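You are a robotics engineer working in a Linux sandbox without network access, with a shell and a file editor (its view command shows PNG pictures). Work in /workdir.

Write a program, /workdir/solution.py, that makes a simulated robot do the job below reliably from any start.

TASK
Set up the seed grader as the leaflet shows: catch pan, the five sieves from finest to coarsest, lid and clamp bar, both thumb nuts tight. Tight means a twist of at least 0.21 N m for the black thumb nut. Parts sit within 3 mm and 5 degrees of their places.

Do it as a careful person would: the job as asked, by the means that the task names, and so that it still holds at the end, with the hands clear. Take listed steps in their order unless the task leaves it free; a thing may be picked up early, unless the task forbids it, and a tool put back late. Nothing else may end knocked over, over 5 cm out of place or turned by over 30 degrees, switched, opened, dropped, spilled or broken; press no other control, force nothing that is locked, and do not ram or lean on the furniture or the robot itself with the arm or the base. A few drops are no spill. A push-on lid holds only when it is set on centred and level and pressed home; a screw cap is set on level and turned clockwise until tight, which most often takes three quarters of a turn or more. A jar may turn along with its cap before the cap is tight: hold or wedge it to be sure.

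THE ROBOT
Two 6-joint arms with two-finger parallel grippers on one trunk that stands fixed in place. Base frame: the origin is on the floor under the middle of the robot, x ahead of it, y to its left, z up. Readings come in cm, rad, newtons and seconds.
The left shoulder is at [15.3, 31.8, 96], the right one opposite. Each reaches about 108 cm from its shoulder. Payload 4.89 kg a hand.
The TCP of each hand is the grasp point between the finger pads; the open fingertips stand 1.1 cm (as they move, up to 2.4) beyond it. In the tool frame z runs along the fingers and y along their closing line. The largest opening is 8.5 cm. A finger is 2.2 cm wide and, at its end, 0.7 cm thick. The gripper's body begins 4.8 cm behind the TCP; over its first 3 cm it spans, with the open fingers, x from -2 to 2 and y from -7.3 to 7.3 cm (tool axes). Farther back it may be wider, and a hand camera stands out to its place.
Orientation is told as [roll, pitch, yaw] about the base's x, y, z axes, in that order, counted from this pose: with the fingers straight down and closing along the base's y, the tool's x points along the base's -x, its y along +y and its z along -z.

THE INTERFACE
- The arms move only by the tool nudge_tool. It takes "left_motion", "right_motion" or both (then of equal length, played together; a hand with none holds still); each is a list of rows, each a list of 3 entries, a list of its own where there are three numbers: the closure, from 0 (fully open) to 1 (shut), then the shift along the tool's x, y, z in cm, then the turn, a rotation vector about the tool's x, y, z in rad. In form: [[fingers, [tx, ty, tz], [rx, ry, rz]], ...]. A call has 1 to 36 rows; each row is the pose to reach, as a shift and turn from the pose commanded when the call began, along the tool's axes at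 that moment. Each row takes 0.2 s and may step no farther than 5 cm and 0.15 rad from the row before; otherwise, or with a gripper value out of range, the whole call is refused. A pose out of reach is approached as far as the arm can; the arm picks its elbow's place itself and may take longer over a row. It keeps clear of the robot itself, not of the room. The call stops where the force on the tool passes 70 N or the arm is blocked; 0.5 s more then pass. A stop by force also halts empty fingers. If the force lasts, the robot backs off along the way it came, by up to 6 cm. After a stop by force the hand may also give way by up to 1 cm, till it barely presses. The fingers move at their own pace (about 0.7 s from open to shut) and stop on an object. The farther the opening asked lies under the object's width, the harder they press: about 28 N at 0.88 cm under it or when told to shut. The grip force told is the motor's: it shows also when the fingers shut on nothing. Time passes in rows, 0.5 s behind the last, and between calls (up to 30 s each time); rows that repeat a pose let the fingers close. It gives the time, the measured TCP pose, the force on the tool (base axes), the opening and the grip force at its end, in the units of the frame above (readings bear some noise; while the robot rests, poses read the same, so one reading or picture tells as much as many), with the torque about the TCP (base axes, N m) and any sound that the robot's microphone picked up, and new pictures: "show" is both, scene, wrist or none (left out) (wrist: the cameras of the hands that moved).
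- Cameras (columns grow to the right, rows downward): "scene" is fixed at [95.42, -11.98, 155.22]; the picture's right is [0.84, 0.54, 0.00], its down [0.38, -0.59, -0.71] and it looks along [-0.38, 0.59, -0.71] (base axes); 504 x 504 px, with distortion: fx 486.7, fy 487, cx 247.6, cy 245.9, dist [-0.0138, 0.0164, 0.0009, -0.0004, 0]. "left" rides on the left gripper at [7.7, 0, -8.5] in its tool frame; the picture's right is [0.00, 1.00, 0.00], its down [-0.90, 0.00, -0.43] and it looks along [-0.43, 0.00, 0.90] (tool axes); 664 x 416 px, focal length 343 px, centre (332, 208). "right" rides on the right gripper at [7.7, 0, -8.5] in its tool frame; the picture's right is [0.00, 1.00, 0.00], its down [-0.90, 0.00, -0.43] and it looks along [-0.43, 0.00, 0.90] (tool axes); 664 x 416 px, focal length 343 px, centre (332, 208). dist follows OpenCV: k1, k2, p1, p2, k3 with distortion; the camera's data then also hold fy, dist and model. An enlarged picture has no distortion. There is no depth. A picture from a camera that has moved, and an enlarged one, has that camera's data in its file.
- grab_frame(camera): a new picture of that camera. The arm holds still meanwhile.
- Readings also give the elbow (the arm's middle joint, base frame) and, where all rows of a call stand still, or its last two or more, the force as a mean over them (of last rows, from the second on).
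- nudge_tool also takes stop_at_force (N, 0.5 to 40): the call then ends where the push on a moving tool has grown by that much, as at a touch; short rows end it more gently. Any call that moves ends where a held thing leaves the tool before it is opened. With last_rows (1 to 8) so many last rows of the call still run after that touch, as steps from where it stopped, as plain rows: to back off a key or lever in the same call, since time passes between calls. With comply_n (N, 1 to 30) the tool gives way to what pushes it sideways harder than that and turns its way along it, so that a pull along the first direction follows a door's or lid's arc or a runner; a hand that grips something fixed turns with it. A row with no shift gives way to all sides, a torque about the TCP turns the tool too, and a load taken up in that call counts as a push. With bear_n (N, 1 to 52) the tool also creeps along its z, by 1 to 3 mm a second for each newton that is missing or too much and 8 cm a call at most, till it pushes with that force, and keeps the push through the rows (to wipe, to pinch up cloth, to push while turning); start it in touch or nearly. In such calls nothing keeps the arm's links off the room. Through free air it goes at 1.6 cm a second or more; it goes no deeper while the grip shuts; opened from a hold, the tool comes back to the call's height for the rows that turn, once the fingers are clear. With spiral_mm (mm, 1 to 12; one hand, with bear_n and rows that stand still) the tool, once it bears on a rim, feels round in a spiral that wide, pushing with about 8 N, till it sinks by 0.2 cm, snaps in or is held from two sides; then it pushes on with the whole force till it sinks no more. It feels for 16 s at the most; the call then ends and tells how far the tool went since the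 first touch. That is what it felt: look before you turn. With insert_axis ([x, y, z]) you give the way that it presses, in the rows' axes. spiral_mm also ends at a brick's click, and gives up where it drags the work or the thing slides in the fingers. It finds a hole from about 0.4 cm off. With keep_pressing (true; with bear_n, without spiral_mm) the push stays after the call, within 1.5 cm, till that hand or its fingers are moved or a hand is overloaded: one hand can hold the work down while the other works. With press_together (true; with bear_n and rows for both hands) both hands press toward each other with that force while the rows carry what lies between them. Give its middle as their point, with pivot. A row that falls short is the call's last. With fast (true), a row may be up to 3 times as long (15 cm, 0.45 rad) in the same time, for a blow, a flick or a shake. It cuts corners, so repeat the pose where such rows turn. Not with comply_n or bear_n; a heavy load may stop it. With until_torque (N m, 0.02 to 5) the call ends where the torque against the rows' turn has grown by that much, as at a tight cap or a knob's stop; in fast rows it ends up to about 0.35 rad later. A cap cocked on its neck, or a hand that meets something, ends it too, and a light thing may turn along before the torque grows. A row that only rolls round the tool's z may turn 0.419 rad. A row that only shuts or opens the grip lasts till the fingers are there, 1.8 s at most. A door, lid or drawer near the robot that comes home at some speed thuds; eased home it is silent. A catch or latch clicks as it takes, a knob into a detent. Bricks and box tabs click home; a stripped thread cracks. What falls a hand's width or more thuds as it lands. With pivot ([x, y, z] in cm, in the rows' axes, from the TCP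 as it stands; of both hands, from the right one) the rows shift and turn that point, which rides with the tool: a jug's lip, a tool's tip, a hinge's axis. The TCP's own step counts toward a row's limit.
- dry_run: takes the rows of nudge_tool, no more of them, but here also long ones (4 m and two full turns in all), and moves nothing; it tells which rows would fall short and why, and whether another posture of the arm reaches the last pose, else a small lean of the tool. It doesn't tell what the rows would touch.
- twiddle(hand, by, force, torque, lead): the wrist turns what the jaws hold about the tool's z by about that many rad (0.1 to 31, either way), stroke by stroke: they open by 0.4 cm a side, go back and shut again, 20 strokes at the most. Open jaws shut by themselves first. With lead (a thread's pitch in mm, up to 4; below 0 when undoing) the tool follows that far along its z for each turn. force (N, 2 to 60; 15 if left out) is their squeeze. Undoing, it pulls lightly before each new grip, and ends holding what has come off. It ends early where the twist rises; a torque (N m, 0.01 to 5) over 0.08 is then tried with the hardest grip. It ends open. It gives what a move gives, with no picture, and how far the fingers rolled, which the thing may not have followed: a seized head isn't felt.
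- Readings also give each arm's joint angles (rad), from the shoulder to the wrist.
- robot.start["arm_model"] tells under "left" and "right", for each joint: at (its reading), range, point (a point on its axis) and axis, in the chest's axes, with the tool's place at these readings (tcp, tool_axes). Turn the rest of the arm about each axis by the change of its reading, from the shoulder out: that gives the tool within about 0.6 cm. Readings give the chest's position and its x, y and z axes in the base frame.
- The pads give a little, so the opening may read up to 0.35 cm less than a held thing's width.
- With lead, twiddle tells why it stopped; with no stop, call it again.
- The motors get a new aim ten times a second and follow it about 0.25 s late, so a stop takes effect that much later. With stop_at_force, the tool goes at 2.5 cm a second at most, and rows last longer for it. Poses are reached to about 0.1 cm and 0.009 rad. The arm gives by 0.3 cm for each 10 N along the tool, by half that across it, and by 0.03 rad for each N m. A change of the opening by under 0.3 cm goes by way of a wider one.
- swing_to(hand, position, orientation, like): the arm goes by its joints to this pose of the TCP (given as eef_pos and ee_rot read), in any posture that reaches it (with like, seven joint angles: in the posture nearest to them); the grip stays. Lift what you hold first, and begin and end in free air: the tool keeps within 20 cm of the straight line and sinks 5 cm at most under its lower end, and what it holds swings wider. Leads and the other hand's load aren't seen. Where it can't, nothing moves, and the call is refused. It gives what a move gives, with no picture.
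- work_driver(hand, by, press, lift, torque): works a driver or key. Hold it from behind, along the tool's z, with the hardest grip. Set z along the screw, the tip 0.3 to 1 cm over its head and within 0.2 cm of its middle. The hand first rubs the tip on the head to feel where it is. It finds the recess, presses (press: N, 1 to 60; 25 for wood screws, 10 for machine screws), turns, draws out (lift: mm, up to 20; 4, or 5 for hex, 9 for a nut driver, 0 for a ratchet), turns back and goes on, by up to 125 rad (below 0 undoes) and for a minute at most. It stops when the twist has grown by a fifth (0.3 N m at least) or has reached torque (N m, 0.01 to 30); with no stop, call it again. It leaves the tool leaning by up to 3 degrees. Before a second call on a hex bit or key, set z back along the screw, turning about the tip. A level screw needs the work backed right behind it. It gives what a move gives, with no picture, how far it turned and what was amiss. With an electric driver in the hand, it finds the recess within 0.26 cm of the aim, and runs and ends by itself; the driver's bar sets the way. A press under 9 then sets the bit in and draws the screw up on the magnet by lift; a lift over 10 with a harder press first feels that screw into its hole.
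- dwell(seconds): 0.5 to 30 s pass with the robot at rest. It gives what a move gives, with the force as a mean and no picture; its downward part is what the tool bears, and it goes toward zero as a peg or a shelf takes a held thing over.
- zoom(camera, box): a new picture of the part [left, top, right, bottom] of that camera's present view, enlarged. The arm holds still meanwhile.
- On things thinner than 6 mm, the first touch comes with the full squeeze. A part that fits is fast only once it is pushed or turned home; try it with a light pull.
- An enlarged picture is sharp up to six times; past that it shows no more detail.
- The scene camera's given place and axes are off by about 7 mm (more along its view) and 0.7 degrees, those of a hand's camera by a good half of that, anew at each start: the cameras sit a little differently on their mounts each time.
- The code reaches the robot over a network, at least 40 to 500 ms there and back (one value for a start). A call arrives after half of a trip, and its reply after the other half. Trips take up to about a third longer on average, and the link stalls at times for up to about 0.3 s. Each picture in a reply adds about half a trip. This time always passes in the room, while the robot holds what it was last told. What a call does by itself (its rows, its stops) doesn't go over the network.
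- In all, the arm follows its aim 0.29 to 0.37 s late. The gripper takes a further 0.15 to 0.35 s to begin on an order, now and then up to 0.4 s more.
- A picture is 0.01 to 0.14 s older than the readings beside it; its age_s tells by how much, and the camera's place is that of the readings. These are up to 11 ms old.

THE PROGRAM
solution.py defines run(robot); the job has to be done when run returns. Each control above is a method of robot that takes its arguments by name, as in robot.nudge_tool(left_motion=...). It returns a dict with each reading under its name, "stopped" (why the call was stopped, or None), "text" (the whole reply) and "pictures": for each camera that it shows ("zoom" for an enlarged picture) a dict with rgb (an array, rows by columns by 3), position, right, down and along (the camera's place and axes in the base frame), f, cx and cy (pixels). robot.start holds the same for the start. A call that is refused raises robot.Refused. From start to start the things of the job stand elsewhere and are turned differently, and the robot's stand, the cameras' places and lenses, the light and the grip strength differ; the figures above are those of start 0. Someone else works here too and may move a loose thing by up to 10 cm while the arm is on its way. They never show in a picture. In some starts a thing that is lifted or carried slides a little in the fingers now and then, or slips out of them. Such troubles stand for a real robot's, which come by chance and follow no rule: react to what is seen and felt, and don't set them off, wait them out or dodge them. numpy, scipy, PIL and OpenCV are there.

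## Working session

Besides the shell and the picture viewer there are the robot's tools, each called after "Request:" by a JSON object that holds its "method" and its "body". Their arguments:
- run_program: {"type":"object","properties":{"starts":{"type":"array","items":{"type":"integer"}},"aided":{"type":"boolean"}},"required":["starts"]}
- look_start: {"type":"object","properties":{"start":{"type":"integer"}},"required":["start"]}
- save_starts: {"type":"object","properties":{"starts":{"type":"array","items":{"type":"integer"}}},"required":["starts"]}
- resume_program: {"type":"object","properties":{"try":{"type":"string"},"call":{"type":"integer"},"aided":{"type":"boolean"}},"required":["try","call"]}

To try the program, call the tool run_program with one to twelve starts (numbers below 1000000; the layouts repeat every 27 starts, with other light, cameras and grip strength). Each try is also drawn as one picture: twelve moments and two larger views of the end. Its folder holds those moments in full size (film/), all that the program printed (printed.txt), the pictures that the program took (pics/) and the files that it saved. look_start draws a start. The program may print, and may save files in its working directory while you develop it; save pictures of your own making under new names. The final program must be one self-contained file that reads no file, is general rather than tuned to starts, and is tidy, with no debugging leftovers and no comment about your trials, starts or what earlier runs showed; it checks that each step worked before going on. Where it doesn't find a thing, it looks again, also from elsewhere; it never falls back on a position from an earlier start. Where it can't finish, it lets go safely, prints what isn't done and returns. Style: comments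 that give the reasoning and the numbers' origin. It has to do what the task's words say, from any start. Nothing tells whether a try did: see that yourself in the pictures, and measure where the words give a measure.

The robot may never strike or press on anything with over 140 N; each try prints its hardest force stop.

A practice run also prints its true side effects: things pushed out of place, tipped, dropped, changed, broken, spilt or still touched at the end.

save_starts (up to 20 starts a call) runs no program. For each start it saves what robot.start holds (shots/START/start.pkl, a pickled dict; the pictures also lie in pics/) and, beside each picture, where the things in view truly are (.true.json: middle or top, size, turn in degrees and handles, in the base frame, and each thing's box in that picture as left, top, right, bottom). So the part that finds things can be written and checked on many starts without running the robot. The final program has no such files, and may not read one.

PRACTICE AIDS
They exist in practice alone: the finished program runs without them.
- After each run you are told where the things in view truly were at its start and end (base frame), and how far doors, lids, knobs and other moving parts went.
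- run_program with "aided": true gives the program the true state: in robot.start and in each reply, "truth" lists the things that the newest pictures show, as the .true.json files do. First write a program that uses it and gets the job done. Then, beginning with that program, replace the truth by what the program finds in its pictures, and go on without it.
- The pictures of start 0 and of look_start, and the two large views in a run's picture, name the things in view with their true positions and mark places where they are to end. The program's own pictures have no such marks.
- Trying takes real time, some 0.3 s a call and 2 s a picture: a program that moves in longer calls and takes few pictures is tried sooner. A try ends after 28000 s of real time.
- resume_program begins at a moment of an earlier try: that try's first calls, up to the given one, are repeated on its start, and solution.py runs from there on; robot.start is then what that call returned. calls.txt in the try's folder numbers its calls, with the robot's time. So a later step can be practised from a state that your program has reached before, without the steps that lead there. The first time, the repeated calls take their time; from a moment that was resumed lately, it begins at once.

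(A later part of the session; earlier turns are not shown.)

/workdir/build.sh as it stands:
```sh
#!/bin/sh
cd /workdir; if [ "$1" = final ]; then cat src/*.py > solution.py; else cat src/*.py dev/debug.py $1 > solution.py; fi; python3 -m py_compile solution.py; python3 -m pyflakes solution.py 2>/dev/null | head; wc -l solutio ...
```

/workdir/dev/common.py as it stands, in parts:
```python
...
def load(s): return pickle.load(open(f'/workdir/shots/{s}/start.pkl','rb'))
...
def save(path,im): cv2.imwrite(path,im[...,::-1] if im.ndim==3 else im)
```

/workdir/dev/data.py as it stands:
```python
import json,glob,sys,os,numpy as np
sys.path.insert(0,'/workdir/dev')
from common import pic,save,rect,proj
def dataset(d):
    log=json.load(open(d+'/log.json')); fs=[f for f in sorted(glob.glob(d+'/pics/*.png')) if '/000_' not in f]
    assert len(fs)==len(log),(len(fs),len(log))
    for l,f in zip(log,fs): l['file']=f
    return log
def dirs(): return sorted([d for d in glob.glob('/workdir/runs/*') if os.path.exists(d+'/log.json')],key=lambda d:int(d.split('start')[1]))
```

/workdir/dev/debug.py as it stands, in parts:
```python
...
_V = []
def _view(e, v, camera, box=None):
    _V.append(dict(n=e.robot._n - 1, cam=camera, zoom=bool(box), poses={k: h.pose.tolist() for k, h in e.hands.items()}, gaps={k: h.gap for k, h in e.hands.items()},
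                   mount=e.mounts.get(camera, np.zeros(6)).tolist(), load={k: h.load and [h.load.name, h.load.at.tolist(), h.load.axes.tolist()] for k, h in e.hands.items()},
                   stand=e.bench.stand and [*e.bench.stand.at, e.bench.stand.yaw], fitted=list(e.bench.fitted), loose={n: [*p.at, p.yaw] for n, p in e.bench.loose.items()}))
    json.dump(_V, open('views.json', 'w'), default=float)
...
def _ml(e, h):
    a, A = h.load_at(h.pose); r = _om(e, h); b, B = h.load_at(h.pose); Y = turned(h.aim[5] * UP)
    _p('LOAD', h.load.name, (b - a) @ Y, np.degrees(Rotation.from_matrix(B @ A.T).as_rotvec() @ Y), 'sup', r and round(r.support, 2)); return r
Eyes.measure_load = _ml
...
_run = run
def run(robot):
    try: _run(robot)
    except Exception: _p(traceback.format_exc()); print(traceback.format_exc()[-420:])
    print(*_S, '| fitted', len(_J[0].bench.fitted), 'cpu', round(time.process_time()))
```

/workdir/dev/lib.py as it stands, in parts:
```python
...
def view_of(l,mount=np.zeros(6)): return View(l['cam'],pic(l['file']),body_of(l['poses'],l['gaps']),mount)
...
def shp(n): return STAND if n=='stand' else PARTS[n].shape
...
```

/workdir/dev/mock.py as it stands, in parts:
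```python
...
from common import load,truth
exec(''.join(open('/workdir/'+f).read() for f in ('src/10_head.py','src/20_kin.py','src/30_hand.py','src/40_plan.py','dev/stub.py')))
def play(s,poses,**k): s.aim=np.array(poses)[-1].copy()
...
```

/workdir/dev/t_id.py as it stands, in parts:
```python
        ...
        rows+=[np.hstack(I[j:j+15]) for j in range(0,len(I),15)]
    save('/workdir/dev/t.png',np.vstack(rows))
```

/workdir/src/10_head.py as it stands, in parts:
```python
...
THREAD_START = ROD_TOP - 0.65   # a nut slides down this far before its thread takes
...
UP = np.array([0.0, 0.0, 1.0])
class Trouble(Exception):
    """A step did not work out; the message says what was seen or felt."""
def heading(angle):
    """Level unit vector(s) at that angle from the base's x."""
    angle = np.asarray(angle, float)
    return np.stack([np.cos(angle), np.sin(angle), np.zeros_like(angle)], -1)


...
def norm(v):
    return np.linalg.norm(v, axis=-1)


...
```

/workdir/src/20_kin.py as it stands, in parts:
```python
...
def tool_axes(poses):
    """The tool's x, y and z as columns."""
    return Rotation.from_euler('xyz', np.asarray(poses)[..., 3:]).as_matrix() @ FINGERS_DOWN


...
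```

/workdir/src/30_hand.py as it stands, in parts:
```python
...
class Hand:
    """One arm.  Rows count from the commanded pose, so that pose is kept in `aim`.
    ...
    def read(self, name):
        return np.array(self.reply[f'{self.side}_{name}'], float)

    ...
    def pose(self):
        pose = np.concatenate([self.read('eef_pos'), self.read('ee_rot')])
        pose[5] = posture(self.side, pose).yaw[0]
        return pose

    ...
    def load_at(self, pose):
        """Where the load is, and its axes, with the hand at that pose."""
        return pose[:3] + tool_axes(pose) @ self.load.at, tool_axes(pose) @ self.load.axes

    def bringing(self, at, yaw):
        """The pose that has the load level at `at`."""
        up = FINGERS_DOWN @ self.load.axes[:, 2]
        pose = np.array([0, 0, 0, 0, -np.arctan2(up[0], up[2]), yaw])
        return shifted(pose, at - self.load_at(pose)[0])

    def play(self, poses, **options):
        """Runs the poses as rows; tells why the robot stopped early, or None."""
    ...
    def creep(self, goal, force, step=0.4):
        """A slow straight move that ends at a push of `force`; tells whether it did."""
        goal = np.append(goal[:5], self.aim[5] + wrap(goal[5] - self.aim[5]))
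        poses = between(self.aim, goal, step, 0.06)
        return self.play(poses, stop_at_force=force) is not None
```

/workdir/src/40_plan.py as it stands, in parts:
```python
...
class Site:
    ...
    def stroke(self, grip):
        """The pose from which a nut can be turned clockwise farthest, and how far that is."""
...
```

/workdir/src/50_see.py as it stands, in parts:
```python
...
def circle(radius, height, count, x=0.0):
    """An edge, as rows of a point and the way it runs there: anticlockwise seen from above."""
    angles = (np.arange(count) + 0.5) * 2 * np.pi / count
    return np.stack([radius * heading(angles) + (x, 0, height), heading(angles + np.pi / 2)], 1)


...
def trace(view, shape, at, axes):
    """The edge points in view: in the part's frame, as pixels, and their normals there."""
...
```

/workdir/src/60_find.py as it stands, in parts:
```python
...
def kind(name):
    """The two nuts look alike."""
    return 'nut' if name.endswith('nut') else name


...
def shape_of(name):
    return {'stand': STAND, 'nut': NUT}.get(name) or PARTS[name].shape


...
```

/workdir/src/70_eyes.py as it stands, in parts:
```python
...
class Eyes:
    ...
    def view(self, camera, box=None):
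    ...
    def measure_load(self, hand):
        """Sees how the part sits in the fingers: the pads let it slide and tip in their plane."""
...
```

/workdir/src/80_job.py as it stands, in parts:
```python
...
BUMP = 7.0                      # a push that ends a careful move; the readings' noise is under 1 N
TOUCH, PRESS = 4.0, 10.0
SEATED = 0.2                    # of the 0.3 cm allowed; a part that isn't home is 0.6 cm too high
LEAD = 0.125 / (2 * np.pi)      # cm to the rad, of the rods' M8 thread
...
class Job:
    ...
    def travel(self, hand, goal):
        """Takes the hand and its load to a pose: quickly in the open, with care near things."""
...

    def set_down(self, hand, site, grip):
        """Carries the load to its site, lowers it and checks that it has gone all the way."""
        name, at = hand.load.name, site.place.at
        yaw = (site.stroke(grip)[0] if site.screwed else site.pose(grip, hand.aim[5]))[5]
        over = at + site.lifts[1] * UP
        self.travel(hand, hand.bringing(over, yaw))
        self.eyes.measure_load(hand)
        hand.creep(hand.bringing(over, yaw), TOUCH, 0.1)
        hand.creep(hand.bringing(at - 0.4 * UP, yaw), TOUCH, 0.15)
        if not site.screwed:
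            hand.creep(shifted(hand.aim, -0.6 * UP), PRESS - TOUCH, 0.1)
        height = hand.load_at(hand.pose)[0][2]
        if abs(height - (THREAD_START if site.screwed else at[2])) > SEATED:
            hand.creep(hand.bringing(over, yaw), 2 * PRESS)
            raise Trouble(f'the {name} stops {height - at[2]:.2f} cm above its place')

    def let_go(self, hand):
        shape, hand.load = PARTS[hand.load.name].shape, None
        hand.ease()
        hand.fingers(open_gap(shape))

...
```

```bash
cd /workdir && cut -c1-260 runs/020_start0/dbg.txt | head -70; tail -32 runs/020_start16/dbg.txt | cut -c1-260 | head -16
```

```text
1     l t 2.8 10 [ 44.11  42.   111.92   0.     0.     0.  ] e [ 0.11  0.   -0.08] F [ 1.3 -0.6  0. ] T [-0.02 -0.01  0.  ] g 8.52   
2     r t 9.2 27 [ 43.98 -42.04 112.17   0.     0.     0.  ] e [-0.02 -0.04  0.17] F [-0.2 -0.9  0.3] T [ 0.01  0.03 -0.04] g 8.53   
4     l t 10.8 1 [ 44.11  42.01 111.92   0.     0.     0.  ] e [ 0.11  0.01 -0.08] F [ 0.4  0.  -0.6] T [0.01 0.02 0.02] g 8.52   
9     l t 22.8 14 [ 41.66  64.86 111.47  -0.     0.     0.87] e [0.04 0.06 0.11] F [-0.4 -0.3 -0.6] T [ 0.01 -0.01  0.03] g 8.52   
11     l t 29.6 18 [ 64.58  42.72 111.23   0.     0.     0.17] e [ 0.05 -0.15 -0.13] F [-0.5  0.1  0. ] T [ 0.   -0.02 -0.01] g 8.52   
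13     l t 36.5 18 [ 66.02  61.33 105.1   -0.     0.    -1.22] e [ 0.03 -0.04 -0.1 ] F [-0.3  0.4 -0.6] T [-0.02  0.    0.01] g 8.52   
15     l t 44.2 22 [ 66.68  63.6  105.11  -0.     0.     0.52] e [-0.09  0.08 -0.09] F [-0.6  0.3  0.8] T [-0.02  0.01 -0.04] g 8.52   
17     l t 52.5 24 [ 64.3   63.74 105.28  -0.     0.     2.44] e [-0.03  0.    0.08] F [-0.2 -0.5 -0.3] T [ 0.   -0.02  0.02] g 8.52   
18 STOCK 9 stand [65.35 62.96 74.  ] 35.2 {'left': array([-0.07, -0.16,  0.27, -0.07,  0.47, -0.04]), 'scene': array([ 0.42, -0.86, -0.3 , -0.54,  0.46,  0.16])}
18     {'catch pan': array([56.26, 75.73]), 'blue sieve': array([76.98, 53.69]), 'green sieve': array([38.4 , 72.68]), 'yellow sieve': array([92.16, 42.47]), 'orange sieve': array([47.28, 49.74]), 'red sieve': array([66.51, 40.82]), 'lid': array([53.9 , 93.83]
18     leaflet [(array([87.1 , 78.71, 83.9 ]), array([ 0.79, -0.62,  0.  ]), array([21.5 ,  7.25, 15.77]))]
18 PLAN catch pan left 2 0.0 None
19     l t 65.2 16 [56.3  75.7  82.86  0.    0.04  1.29] e [ 0.04 -0.03  0.  ] F [ 0.5  0.8 -0.2] T [0. 0. 0.] g 8.52   
20     l t 66.4 1 [56.31 75.69 82.88  0.    0.04  1.29] e [ 0.05 -0.04  0.02] F [0.2 0.6 0.3] T [0.   0.   0.02] g 8.52   
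21 notice {'catch pan': array([56.23, 75.72])}
22     l t 68.6 1 [56.24 75.63 82.9   0.    0.04  1.29] e [ 0.01 -0.09  0.04] F [ 0.4 -0.9  0.1] T [0.   0.02 0.01] g 8.52 {'stop_at_force': 7.0}  
23     l t 73.0 17 [56.18 75.72 76.27  0.    0.04  1.29] e [-0.05 -0.   -0.09] F [0.6 0.8 0.2] T [-0.01  0.01 -0.01] g 8.52 {'stop_at_force': 4.0}  
24     l t 74.5 1 [56.25 75.64 76.27  0.    0.04  1.29] e [ 0.02 -0.08 -0.09] F [ 0.6 -0.7 -0.3] T [-0.02  0.02  0.04] g 7.8   
25     l t 78.9 17 [56.34 75.73 82.91  0.    0.04  1.29] e [0.11 0.01 0.05] F [ 0.7  0.1 -0.5] T [-0.02 -0.02  0.01] g 7.8 {'stop_at_force': 7.0}  
26 LOAD catch pan [ 0.31  0.   -0.16] [ 0.   -1.22 -0.  ] sup 0.38
27     l t 82.2 9 [60.04 68.76 93.99  0.    0.15  1.45] e [-0.16  0.07 -0.07] F [-0.1  0.1 -0.2] T [-0.02 -0.03  0.  ] g 7.8   
28     l t 84.7 8 [ 65.24  62.72 103.54   0.01   0.06   1.29] e [-0.03  0.01 -0.08] F [-0.2  0.1 -1. ] T [0.03 0.03 0.01] g 7.8   
30     l t 97.5 54 [65.28 62.62 81.91  0.    0.05  1.29] e [ 0.01 -0.09 -0.11] F [ 0.1 -0.5 -0.7] T [-0.03  0.   -0.03] g 7.8 {'stop_at_force': 7.0}  
31 LOAD catch pan [0.04 0.   0.01] [0.   0.01 0.  ] sup 0.43
32     l t 99.1 1 [65.27 62.61 81.9   0.    0.05  1.29] e [ 0.01 -0.06 -0.11] F [ 0.  -0.3 -0.8] T [ 0.02 -0.03  0.  ] g 7.8 {'stop_at_force': 4.0}  
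33     l t 101.8 10 [65.25 62.59 81.16  0.    0.05  1.29] e [-0.01 -0.08 -0.  ] F [ 0.6  0.  -1.1] T [ 0.   -0.01  0.01] g 7.8 {'stop_at_force': 4.0} stopped in row 9 (left hand): the force on the tool changed by as much as was asked; the commanded pose now li
34     l t 104.0 6 [65.33 62.64 81.    0.    0.05  1.29] e [ 0.07 -0.03  0.  ] F [ 0.9 -0.1  0.8] T [ 0.07  0.   -0.01] g 7.8 {'stop_at_force': 6.0} stopped in row 6 (left hand): the force on the tool changed by as much as was asked; the commanded pose now li 
35     l t 105.5 2 [65.3  62.63 81.03 -0.    0.05  1.29] e [ 0.04 -0.04  0.03] F [2.9 0.6 0.4] T [0.   0.   0.01] g 7.8   
36     l t 106.7 1 [65.3  62.63 81.03  0.    0.05  1.29] e [-0.01 -0.05  0.02] F [ 1.5 -0.2 -0.5] T [ 0.04 -0.01  0.05] g 7.8   
37     l t 108.0 1 [65.3  62.63 81.03  0.    0.05  1.29] e [-0.01 -0.05  0.02] F [ 0.3  0.2 -0.6] T [ 0.    0.   -0.01] g 8.51   
37 PLAN blue sieve left 25 0.0 Place(at=array([59.4 , 73.51, 74.  ]), yaw=0.0)
38     l t 116.3 34 [63.86 62.47 94.47  0.    0.22  1.11] e [-0.03 -0.02 -0.  ] F [0.2 0.3 0.4] T [-0.03 -0.01  0.  ] g 8.51 {'stop_at_force': 7.0}  
39     l t 120.5 16 [72.25 48.59 92.26  0.    0.28 -0.08] e [-0.04  0.04 -0.03] F [ 0.  -0.8  0.9] T [ 0.   -0.01  0.01] g 8.51   
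40     l t 123.6 11 [77.04 53.83 83.06  0.    0.44 -0.69] e [ 0.06  0.14 -0.04] F [-0.3  0.9  0.4] T [-0.03  0.02 -0.03] g 8.51   
41     l t 124.8 1 [77.03 53.82 83.06  0.    0.44 -0.69] e [ 0.05  0.13 -0.04] F [-0.3  0.1 -0.2] T [ 0.02 -0.05 -0.02] g 8.51   
42 notice {'blue sieve': array([76.9 , 53.65]), 'red sieve': array([66.47, 40.73])}
43     l t 127.0 1 [76.95 53.74 83.05  0.    0.44 -0.69] e [ 0.05  0.09 -0.05] F [ 0.  -0.5  0.9] T [-0.02  0.02 -0.01] g 8.51 {'stop_at_force': 7.0}  
44     l t 131.3 17 [76.83 53.73 76.62  0.    0.44 -0.69] e [-0.07  0.08  0.02] F [ 0.4  0.4 -0.2] T [ 0.04 -0.01  0.  ] g 8.51 {'stop_at_force': 4.0}  
45     l t 132.8 1 [76.84 53.72 76.67  0.    0.44 -0.7 ] e [-0.06  0.07  0.07] F [0.1 0.4 1.2] T [ 0.   -0.01 -0.02] g 7.78   
46     l t 137.2 17 [76.94 53.65 83.03  0.    0.44 -0.7 ] e [ 0.04 -0.   -0.07] F [-0.5  0.1 -0.6] T [-0.01  0.02  0.  ] g 7.78 {'stop_at_force': 7.0}  
47 LOAD blue sieve [ 0.08  0.   -0.14] [-0.   0.4 -0. ] sup 0.78
48     l t 142.2 15 [ 69.05  52.3  107.04   0.     0.44  -0.7 ] e [ 0.04 -0.06 -0.06] F [-0.1  1.  -0.8] T [-0.06  0.    0.03] g 7.78   
49     l t 148.1 25 [59.45 73.38 99.23 -0.    0.43  1.32] e [ 0.07 -0.04 -0.01] F [-0.6 -0.5  1. ] T [ 0.01  0.   -0.01] g 7.78   
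50     l t 151.1 10 [59.36 73.29 83.21  0.    0.43  1.33] e [-0.02 -0.13 -0.03] F [ 1.  -0.2 -0.7] T [ 0.04 -0.01  0.  ] g 7.78   
51 LOAD blue sieve [ 0.01 -0.    0.3 ] [ 0.    2.22 -0.  ] sup 0.48
52     l t 153.3 4 [59.45 73.34 82.97  0.    0.4   1.33] e [0.1  0.02 0.03] F [-0.1  0.7 -0.4] T [-0.01  0.   -0.01] g 7.78 {'stop_at_force': 4.0}  
54     l t 164.1 47 [59.34 73.4  76.75  0.    0.4   1.33] e [-0.01  0.08 -0.  ] F [ 0.6 -0.4  0.5] T [ 0.01  0.04 -0.05] g 7.78 {'stop_at_force': 4.0} stopped in row 21 (left hand): the force on the tool changed by as much as was asked; the commanded pose now 
55     l t 166.1 6 [59.33 73.4  76.65  0.    0.4   1.33] e [-0.02  0.08 -0.  ] F [ 0.1 -1.2  0.7] T [-0.04  0.03 -0.01] g 7.78 {'stop_at_force': 6.0} stopped in row 6 (left hand): the force on the tool changed by as much as was asked; the commanded pose now li
56     l t 170.2 16 [59.27 73.35 83.    0.    0.4   1.33] e [-0.08  0.03  0.06] F [ 0.1 -0.2 -0.7] T [ 0.02 -0.02 -0.02] g 7.78 {'stop_at_force': 20.0}  
56 TROUBLE the blue sieve stops 0.21 cm above its place
56 Traceback (most recent call last):
  File "solution.py", line 1514, in run
    try: _run(robot)
         ~~~~^^^^^^^
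  File "solution.py", line 1463, in run
    Job(robot).work()
    ~~~~~~~~~~~~~~~^^
  File "solution.py", line 1456, in work
    self.move(name, 0.25 if attempt == 0 else 1.0)
    ~~~~~~~~~^^^^^^^^^^^^^^^^^^^^^^^^^^^^^^^^^^^^^
  File "solution.py", line 1438, in move
    self.set_down(hand, site, grip)
    ~~~~~~~~~~~~~^^^^^^^^^^^^^^^^^^
  File "solution.py", line 1406, in set_down
    raise Trouble(f'the {name} stops {height - at[2]:.2f} cm above its place')
<run_path>.Trouble: the blue sieve stops 0.21 cm above its place

66     l t 200.3 6 [82.15  8.53 76.5   0.   -0.18  0.03] e [-0.03  0.01 -0.  ] F [1.2 0.5 0.4] T [ 0.02 -0.06 -0.02] g 7.76 {'stop_at_force': 6.0} stopped in row 6 (left hand): the force on the tool changed by as much as was asked; the commanded pose now li 
67     l t 201.5 2 [82.15  8.53 76.5   0.   -0.17  0.03] e [-0.03  0.01 -0.  ] F [ 0.2 -0.2  0.6] T [ 0.07 -0.02 -0.01] g 7.76   
68     l t 202.5 1 [82.15  8.53 76.5   0.   -0.17  0.03] e [-0.03  0.01 -0.02] F [ 0.9 -0.5 -0.4] T [ 0.02 -0.03  0.01] g 7.76   
69     l t 203.9 1 [82.15  8.53 76.5   0.   -0.17  0.03] e [-0.03  0.01 -0.02] F [-0.2 -0.9  0.9] T [-0.01  0.02 -0.01] g 8.5   
69 PLAN catch pan right -6 0.0 None
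70     l t 207.3 12 [82.25  8.57 81.35  0.   -0.17  0.03] e [0.07 0.05 0.03] F [-0.4 -0.1  0. ] T [ 0.04  0.   -0.02] g 8.5 {'stop_at_force': 7.0}  
71     l t 214.8 33 [ 44.04  42.02 111.98   0.    -0.    -0.  ] e [ 0.04  0.02 -0.02] F [-0.1  0.1 -0.1] T [ 0.    0.01 -0.02] g 8.5   
73     r t 224.0 38 [81.78  8.85 82.89  0.   -0.1   0.95] e [-0.39  0.33 -0.03] F [ 0.4  0.1 -0.9] T [-0.03  0.03  0.  ] g 8.53   
74     r t 225.0 1 [81.78  8.84 82.9   0.   -0.1   0.94] e [-0.39  0.32 -0.02] F [-0.8 -0.7  0.6] T [-0.02 -0.01  0.01] g 8.53   
75 notice {'lid': array([70.73, 12.3 ]), 'catch pan': array([82.07,  8.53])}
76     r t 226.9 1 [81.64  8.89 82.89  0.   -0.1   0.94] e [-0.43  0.36 -0.03] F [-0.4  0.4  0. ] T [ 0.    0.03 -0.01] g 8.53 {'stop_at_force': 7.0}  
77     r t 230.4 17 [81.65  8.85 78.3   0.   -0.1   0.95] e [-0.42  0.32 -0.  ] F [ 0.8 -0.6  1.1] T [ 0.01 -0.06  0.03] g 8.53 {'stop_at_force': 4.0} stopped in row 15 (right hand): the force on the tool changed by as much as was asked; the commanded pose now
78     r t 231.5 1 [81.6   8.83 78.3   0.   -0.1   0.95] e [-0.47  0.3  -0.  ] F [-0.3  0.8  0.2] T [ 0.   -0.04  0.  ] g 8.53   
79     r t 234.7 12 [81.69  8.87 82.74  0.   -0.1   0.94] e [-0.38  0.34 -0.18] F [0.3 0.8 0.2] T [0.   0.03 0.03] g 8.53 {'stop_at_force': 7.0}  
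79 TROUBLE the fingers did not get round the catch pan
79 Traceback (most recent call last):
```

```bash
cd /workdir && grep -E "LOAD|STOCK|leaflet" runs/020_start1/dbg.txt runs/020_start16/dbg.txt -h | cut -c1-260; tail -28 runs/020_start1/dbg.txt | cut -c1-260 | head -12
```

```text
24 STOCK 9 stand [88.17 -4.95 74.  ] 101.75 {'left': array([-0.28,  0.34,  0.62,  0.03,  0.11,  0.44]), 'scene': array([ 0.44, -0.19, -0.48,  0.03,  0.07, -0.26])}
24     leaflet [(array([117.29,   2.85,  83.9 ]), array([ 0., -1.,  0.]), array([23.75,  7.25, 15.77]))]
33 LOAD catch pan [ 0.14 -0.    0.02] [0.  0.1 0. ] sup 0.38
36 LOAD catch pan [-0.11 -0.    0.  ] [ 0.    0.39 -0.  ] sup 0.48
66 STOCK 9 stand [88.19 -4.97 74.  ] 101.69 {'left': array([-0.28,  0.34,  0.62,  0.03,  0.11,  0.44]), 'scene': array([ 0.41, -0.13, -0.59,  0.06,  0.09, -0.26]), 'right': array([-0.06,  0.41,  0.43,  0.25, -0.24,  0.58])}
66     leaflet [(array([117.29,   2.85,  83.9 ]), array([ 0., -1.,  0.]), array([23.75,  7.25, 15.77]))]
74 LOAD catch pan [-0.04  0.   -0.02] [-0.    0.76  0.  ] sup 0.53
78 LOAD catch pan [ 0.01 -0.   -0.04] [ 0.   -0.35 -0.  ] sup 0.61
95 LOAD blue sieve [ 0.36 -0.   -0.27] [ 0.   -0.69  0.  ] sup 0.47
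99 LOAD blue sieve [-0.   -0.   -0.07] [-0.   -0.15  0.  ] sup 0.44
116 LOAD green sieve [-0.12  0.   -0.34] [ 0.    0.43 -0.  ] sup 0.75
119 LOAD green sieve [ 0.03  0.   -0.02] [-0.   -0.13 -0.  ] sup 0.66
137 LOAD green sieve [ 0.15 -0.    0.09] [ 0.   -0.06  0.  ] sup 0.5
140 LOAD green sieve [ 0.06  0.   -0.09] [-0.   -0.57  0.  ] sup 0.44
157 LOAD yellow sieve [ 0.12 -0.   -0.03] [0.   0.03 0.  ] sup 0.56
161 LOAD yellow sieve [ 0.07  0.   -0.02] [ 0.   -0.13 -0.  ] sup 0.61
177 LOAD orange sieve [ 0.11  0.   -0.04] [-0.   -0.42  0.  ] sup 0.52
180 LOAD orange sieve [ 0.04 -0.   -0.25] [-0.   -1.82  0.  ] sup 0.54
196 LOAD red sieve [ 0.12  0.   -0.01] [ 0.   -0.19  0.  ] sup 0.59
201 LOAD red sieve [ 0.05  0.   -0.1 ] [-0.   -0.29  0.  ] sup 0.53
217 LOAD lid [0.2  0.   0.03] [-0.   -0.78 -0.  ] sup 0.56
221 LOAD lid [ 0.01 -0.   -0.02] [-0.   -0.13  0.  ] sup 0.5
237 LOAD clamp bar [-0.06 -0.   -0.14] [-0.   -1.51 -0.  ] sup 0.53
241 LOAD clamp bar [-0.01 -0.    0.05] [-0.   -0.22  0.  ] sup 0.43
257 LOAD first nut [-0.07  0.   -0.27] [0.  0.9 0. ] sup 0.47
262 LOAD first nut [ 0.51  0.   -0.26] [-0.   -1.16 -0.  ] sup 0.63
25 STOCK 9 stand [92.13 -5.07 74.  ] 108.21 {'right': array([ 0.18, -0.3 ,  0.12,  0.49,  0.03, -0.33]), 'scene': array([ 0.32, -0.35,  0.47,  0.14,  0.6 , -0.25])}
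25     leaflet [(array([117.45,  -5.99,  83.9 ]), array([ 0.02, -1.  ,  0.  ]), array([21.25,  7.25, 15.77]))]
48 STOCK 9 stand [92.14 -5.11 74.  ] 108.17 {'right': array([ 0.18, -0.3 ,  0.12,  0.49,  0.03, -0.33]), 'scene': array([ 0.22, -0.59,  0.2 ,  0.03,  0.67, -0.3 ]), 'left': array([-0.47, -0.08, -0.19, -0.15, -0.21, -0.21])}
48     leaflet [(array([117.45,  -5.99,  83.9 ]), array([ 0.02, -1.  ,  0.  ]), array([21.25,  7.25, 15.77]))]
60 LOAD catch pan [-0.01  0.    0.01] [-0.    0.27 -0.  ] sup 0.64
62 LOAD catch pan [-0.01  0.   -0.04] [-0.    0.04 -0.  ] sup 0.58
256     r t 627.9 17 [ 95.74 -29.25  83.75   0.    -0.44  -0.  ] e [-0.03 -0.01  0.22] F [ 0.3 -0.4 -0.7] T [-0.04 -0.02  0.04] g 3.19 {'stop_at_force': 7.0}  
257 LOAD first nut [-0.07  0.   -0.27] [0.  0.9 0. ] sup 0.47
258     r t 632.1 16 [ 81.01 -17.92  85.53  -0.01  -0.89   0.76] e [-0.11 -0.06  0.17] F [ 0.  -0.6 -0.4] T [-0.03  0.   -0.03] g 3.19   
259     r t 636.0 16 [ 79.34  -2.72 105.64  -0.01  -0.45   1.53] e [-0.37  0.06  0.26] F [ 0.3 -0.3  0.5] T [ 0.01  0.   -0.01] g 3.19   
260     r t 637.9 6 [ 86.29   0.99 105.65  -0.01  -0.45   1.53] e [-0.48  0.02  0.27] F [-0.7 -0.2 -0.3] T [ 0.02 -0.02  0.01] g 3.19   
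261     r t 639.8 6 [ 86.58   1.23 103.39  -0.01  -0.45   1.57] e [-0.36  0.11  0.39] F [ 0.   0.2 -0.3] T [ 0.01 -0.04 -0.01] g 3.19 {'stop_at_force': 7.0}  
262 LOAD first nut [ 0.51  0.   -0.26] [-0.   -1.16 -0.  ] sup 0.63
263     r t 641.9 6 [ 86.65   0.73 103.56  -0.    -0.44   1.57] e [-0.29  0.05  0.29] F [0.  0.8 0.2] T [ 0.04 -0.01  0.01] g 3.19 {'stop_at_force': 4.0}  
264     r t 644.7 17 [ 86.64   0.72 102.62  -0.    -0.44   1.57] e [-0.3   0.04 -0.  ] F [-0.4 -0.1  0. ] T [-0.02 -0.04  0.04] g 3.19 {'stop_at_force': 4.0} stopped in row 11 (right hand): the force on the tool changed by as much as was asked; the commanded p
265     r t 645.8 2 [ 86.63   0.72 103.25  -0.    -0.44   1.57] e [-0.31  0.04 -0.02] F [ 0.  -0.1  0.8] T [-0.02  0.    0.  ] g 3.19 {'stop_at_force': 20.0}  
265 TROUBLE the first nut stops 1.35 cm above its place
265 Traceback (most recent call last):
```

```bash
cd /workdir && cat >> dev/lib.py <<'EOF'
def logged(d):
    L=json.load(open(d+'/views.json'))
    for l in L:
        l['file']=glob.glob(d+'/pics/%03d_*.png'%(l['n']+1))[0]; l['d']=d
        ld=l['load'].get(l['cam']); l['held']=None
        if ld:
            p=np.array(l['poses'][l['cam']]); l['held']=(ld[0],p[:3]+tool_axes(p)@ld[1],tool_axes(p)@np.array(ld[2]),p)
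    return L
def lview(l): return view_of(l,np.array(l['mount']))
def overlay(view,shape,at,axes,k=1,im=None,col=(255,0,255)):
    if im is None: im=cv2.resize(view.rgb.astype(np.uint8),None,fx=k,fy=k,interpolation=cv2.INTER_CUBIC)
    for p in trace(view,shape,at,axes)[1]: cv2.circle(im,tuple(int(round(x)) for x in (p+.5)*k-.5),1,col,-1)
    return im
np.set_printoptions(precision=2,suppress=True,linewidth=200)
EOF
cat > dev/t_h.py <<'EOF'
from lib import *
ims=[]
for d in sorted(glob.glob('/workdir/runs/020_*')):
    last=None
    for l in logged(d):
        if l['held'] and not last:
            n,a,A,p=l['held']; im=overlay(lview(l),shp(n),a,A); cv2.putText(im,d[-7:]+' %d'%l['n'],(105,15),0,.5,(255,0,255),1); ims.append(im[:,100:-100])
        last=l['held']
ims=ims[:12]
save('/workdir/dev/t.png',np.vstack([np.hstack(ims[i:i+4]) for i in range(0,12,4)]))
EOF
cd dev; ls ../runs/020_start0/pics | tail -12; python3 t_h.py
```

```text
028_left.json
028_left.png
035_left.json
035_left.png
043_left.json
043_left.png
057_left.json
057_left.png
063_left.json
063_left.png
069_left.json
069_left.pngTraceback (most recent call last):
  File "/workdir/dev/t_h.py", line 5, in <module>
    for l in logged(d):
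             ~~~~~~^^^
  File "/workdir/dev/lib.py", line 31, in logged
    l['file']=glob.glob(d+'/pics/%03d_*.png'%(l['n']+1))[0]; l['d']=d
              ~~~~~~~~~~~~~~~~~~~~~~~~~~~~~~~~~~~~~~~~~~^^^
IndexError: list index out of range
```

View /workdir/dev/t.png

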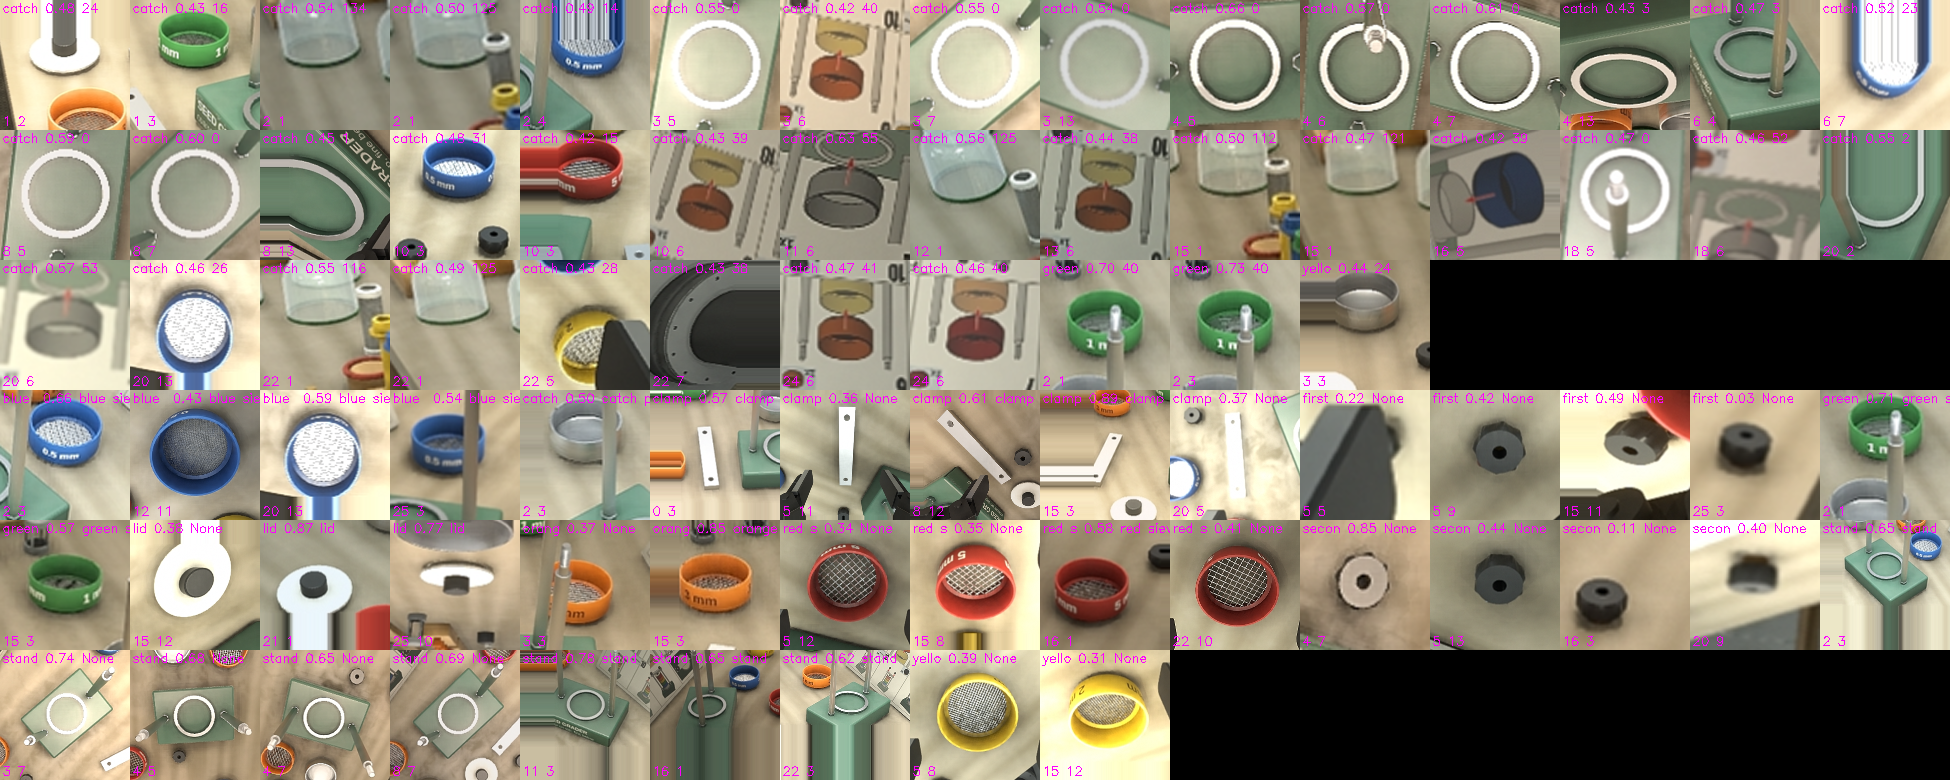

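```bash
cd /workdir/dev && python3 - <<'EOF'
s=open('lib.py').read()
s=s.replace("""    for l in L:
        l['file']=glob.glob(d+'/pics/%03d_*.png'%(l['n']+1))[0]; l['d']=d""","""    fs=sorted([f for f in glob.glob(d+'/pics/*.png') if '/000_' not in f],key=lambda f:int(os.path.basename(f).split('_')[0]))
    if len(fs)!=len(L): print('count',d,len(fs),len(L)); L=L[:len(fs)]
    for l,f in zip(L,fs):
        l['file']=f; l['d']=d""")
open('lib.py','w').write(s)
EOF
python3 t_h.py
```

```text
(no output)
```

View /workdir/dev/t.png

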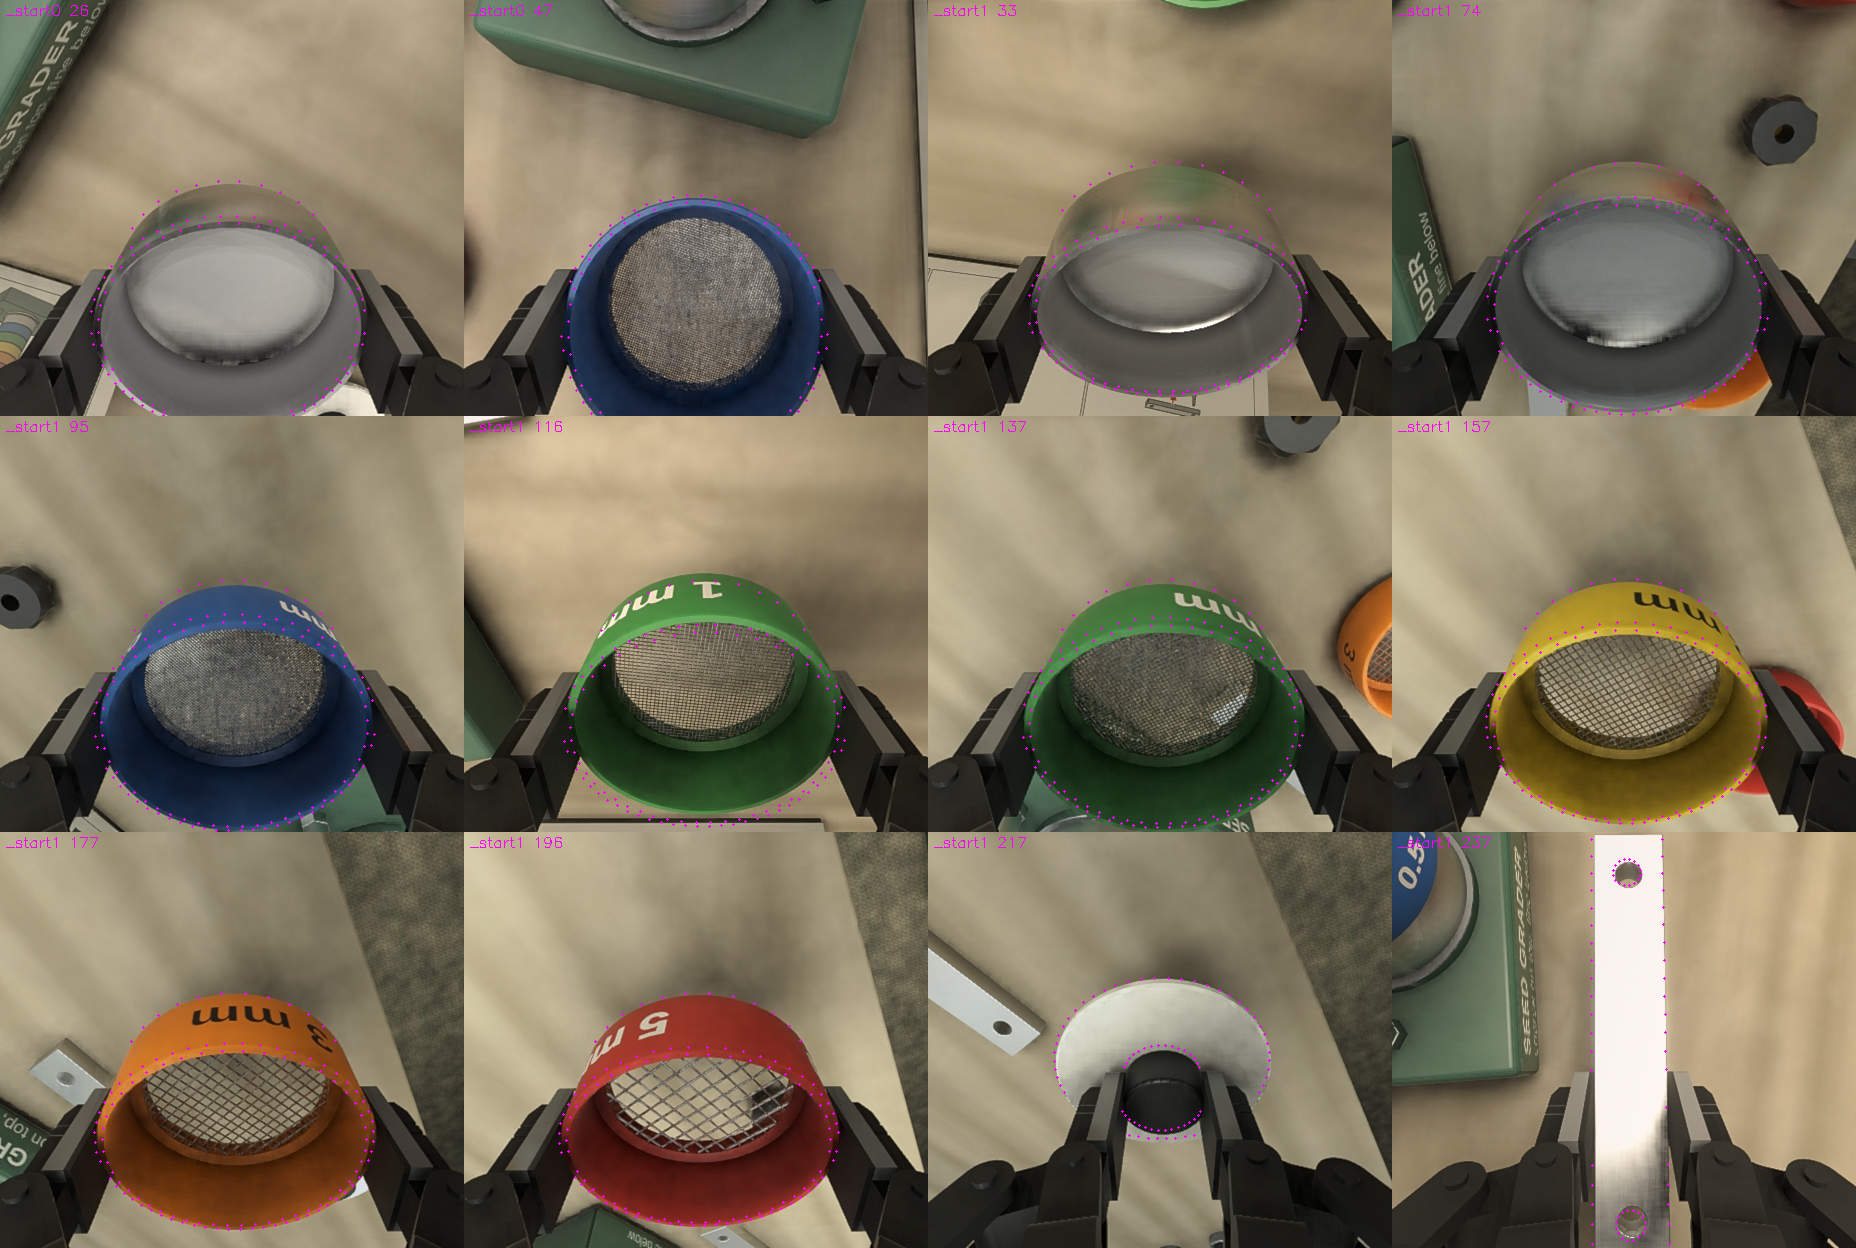

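```bash
cd /workdir && python3 - <<'EOF'
p='src/30_hand.py'; s=open(p).read()
s=s.replace('''        return self.play(poses, stop_at_force=force) is not None
''','''        if self.play(poses, stop_at_force=force):
            return True
        # The commanded pose is never told, so the record of it would drift without this.
        self.aim = (self.aim + self.pose) / 2
        return False
''')
open(p,'w').write(s)
p='src/80_job.py'; s=open(p).read()
i=s.index('    def set_down'); j=s.index('    def let_go')
s=s[:i]+'''    def set_down(self, hand, site, grip):
        """Carries the load to its site, lowers it and checks that it has gone all the way."""
        name, at = hand.load.name, site.place.at
        yaw = (site.stroke(grip)[0] if site.screwed else site.pose(grip, hand.aim[5]))[5]
        over = at + site.lifts[1] * UP
        if site.screwed:
            at = np.append(at[:2], THREAD_START)
        self.travel(hand, hand.bringing(over, yaw))
        self.eyes.measure_load(hand)
        for offset in TRIAL_OFFSETS:
            hand.creep(hand.bringing(over + offset, yaw), TOUCH, 0.1)
            if hand.creep(hand.bringing(at + offset - 0.4 * UP, yaw), TOUCH, 0.15):
                hand.creep(hand.bringing(at + offset - 0.6 * UP, yaw), PRESS, 0.1)
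            height = hand.load_at(hand.pose)[0][2] - at[2]
            if abs(height) < SEATED:
                return
            hand.creep(hand.bringing(over + offset, yaw), 2 * PRESS)
        raise Trouble(f'the {name} stops {height:.2f} cm above its place')

'''+s[j:]
s=s.replace('''TOUCH, PRESS = 4.0, 10.0
''','''TOUCH, PRESS = 4.0, 9.0
TRIAL_OFFSETS = [np.zeros(3), *0.12 * heading(np.arange(6) * np.pi / 3),
                 *0.24 * heading((np.arange(10) + 0.5) * np.pi / 5)]
''').replace("SEATED = 0.2 ","SEATED = 0.3 ")
open(p,'w').write(s)
p='dev/debug.py'; s=open(p).read()
s=s.replace("_V.append(dict(n=","_V.append(dict(truth=_T.get('last'), n=")
s=s.replace('''    try: _run(robot)''','''    for nm in ('grab_frame', 'zoom'):
        def g(f=getattr(robot, nm), **k):
            r = f(**k); _T['last'] = [{q: t.get(q) for q in ('name', 'centre', 'yaw', 'tilt', 'foot_top_z')} for t in r.get('truth', [])]; return r
        setattr(robot, nm, g)
    try: _run(robot)''').replace("print(traceback.format_exc()[-420:])","print(traceback.format_exc()[-150:])")
s=s.replace("'sup', r and round(r.support, 2)); return r","'sup', r and round(r.support, 2), 'TRUE-est', [((np.array(t['centre']) - b - B[:, 2] * shape_of(h.load.name).height / 2) @ Y, t['tilt']) for t in _T['last'] if kind(h.load.name) in t['name'] and norm(np.array(t['centre']) - b) < 4]); return r")
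open(p,'w').write(s)
EOF
cat > dev/extra.py <<'EOF'
_of = Hand.fingers
def _fing(h, opening):
    pick = opening < h.opening - 1.5 and h.aim[2] < 80
    if pick: _J[0].eyes.view(h.side); _V[-1]['tag'] = 'open'
    _of(h, opening)
    if pick: _J[0].eyes.view(h.side); _V[-1]['tag'] = 'shut'
Hand.fingers = _fing
EOF
./build.sh dev/extra.py
```

```text
1536 solution.py
```

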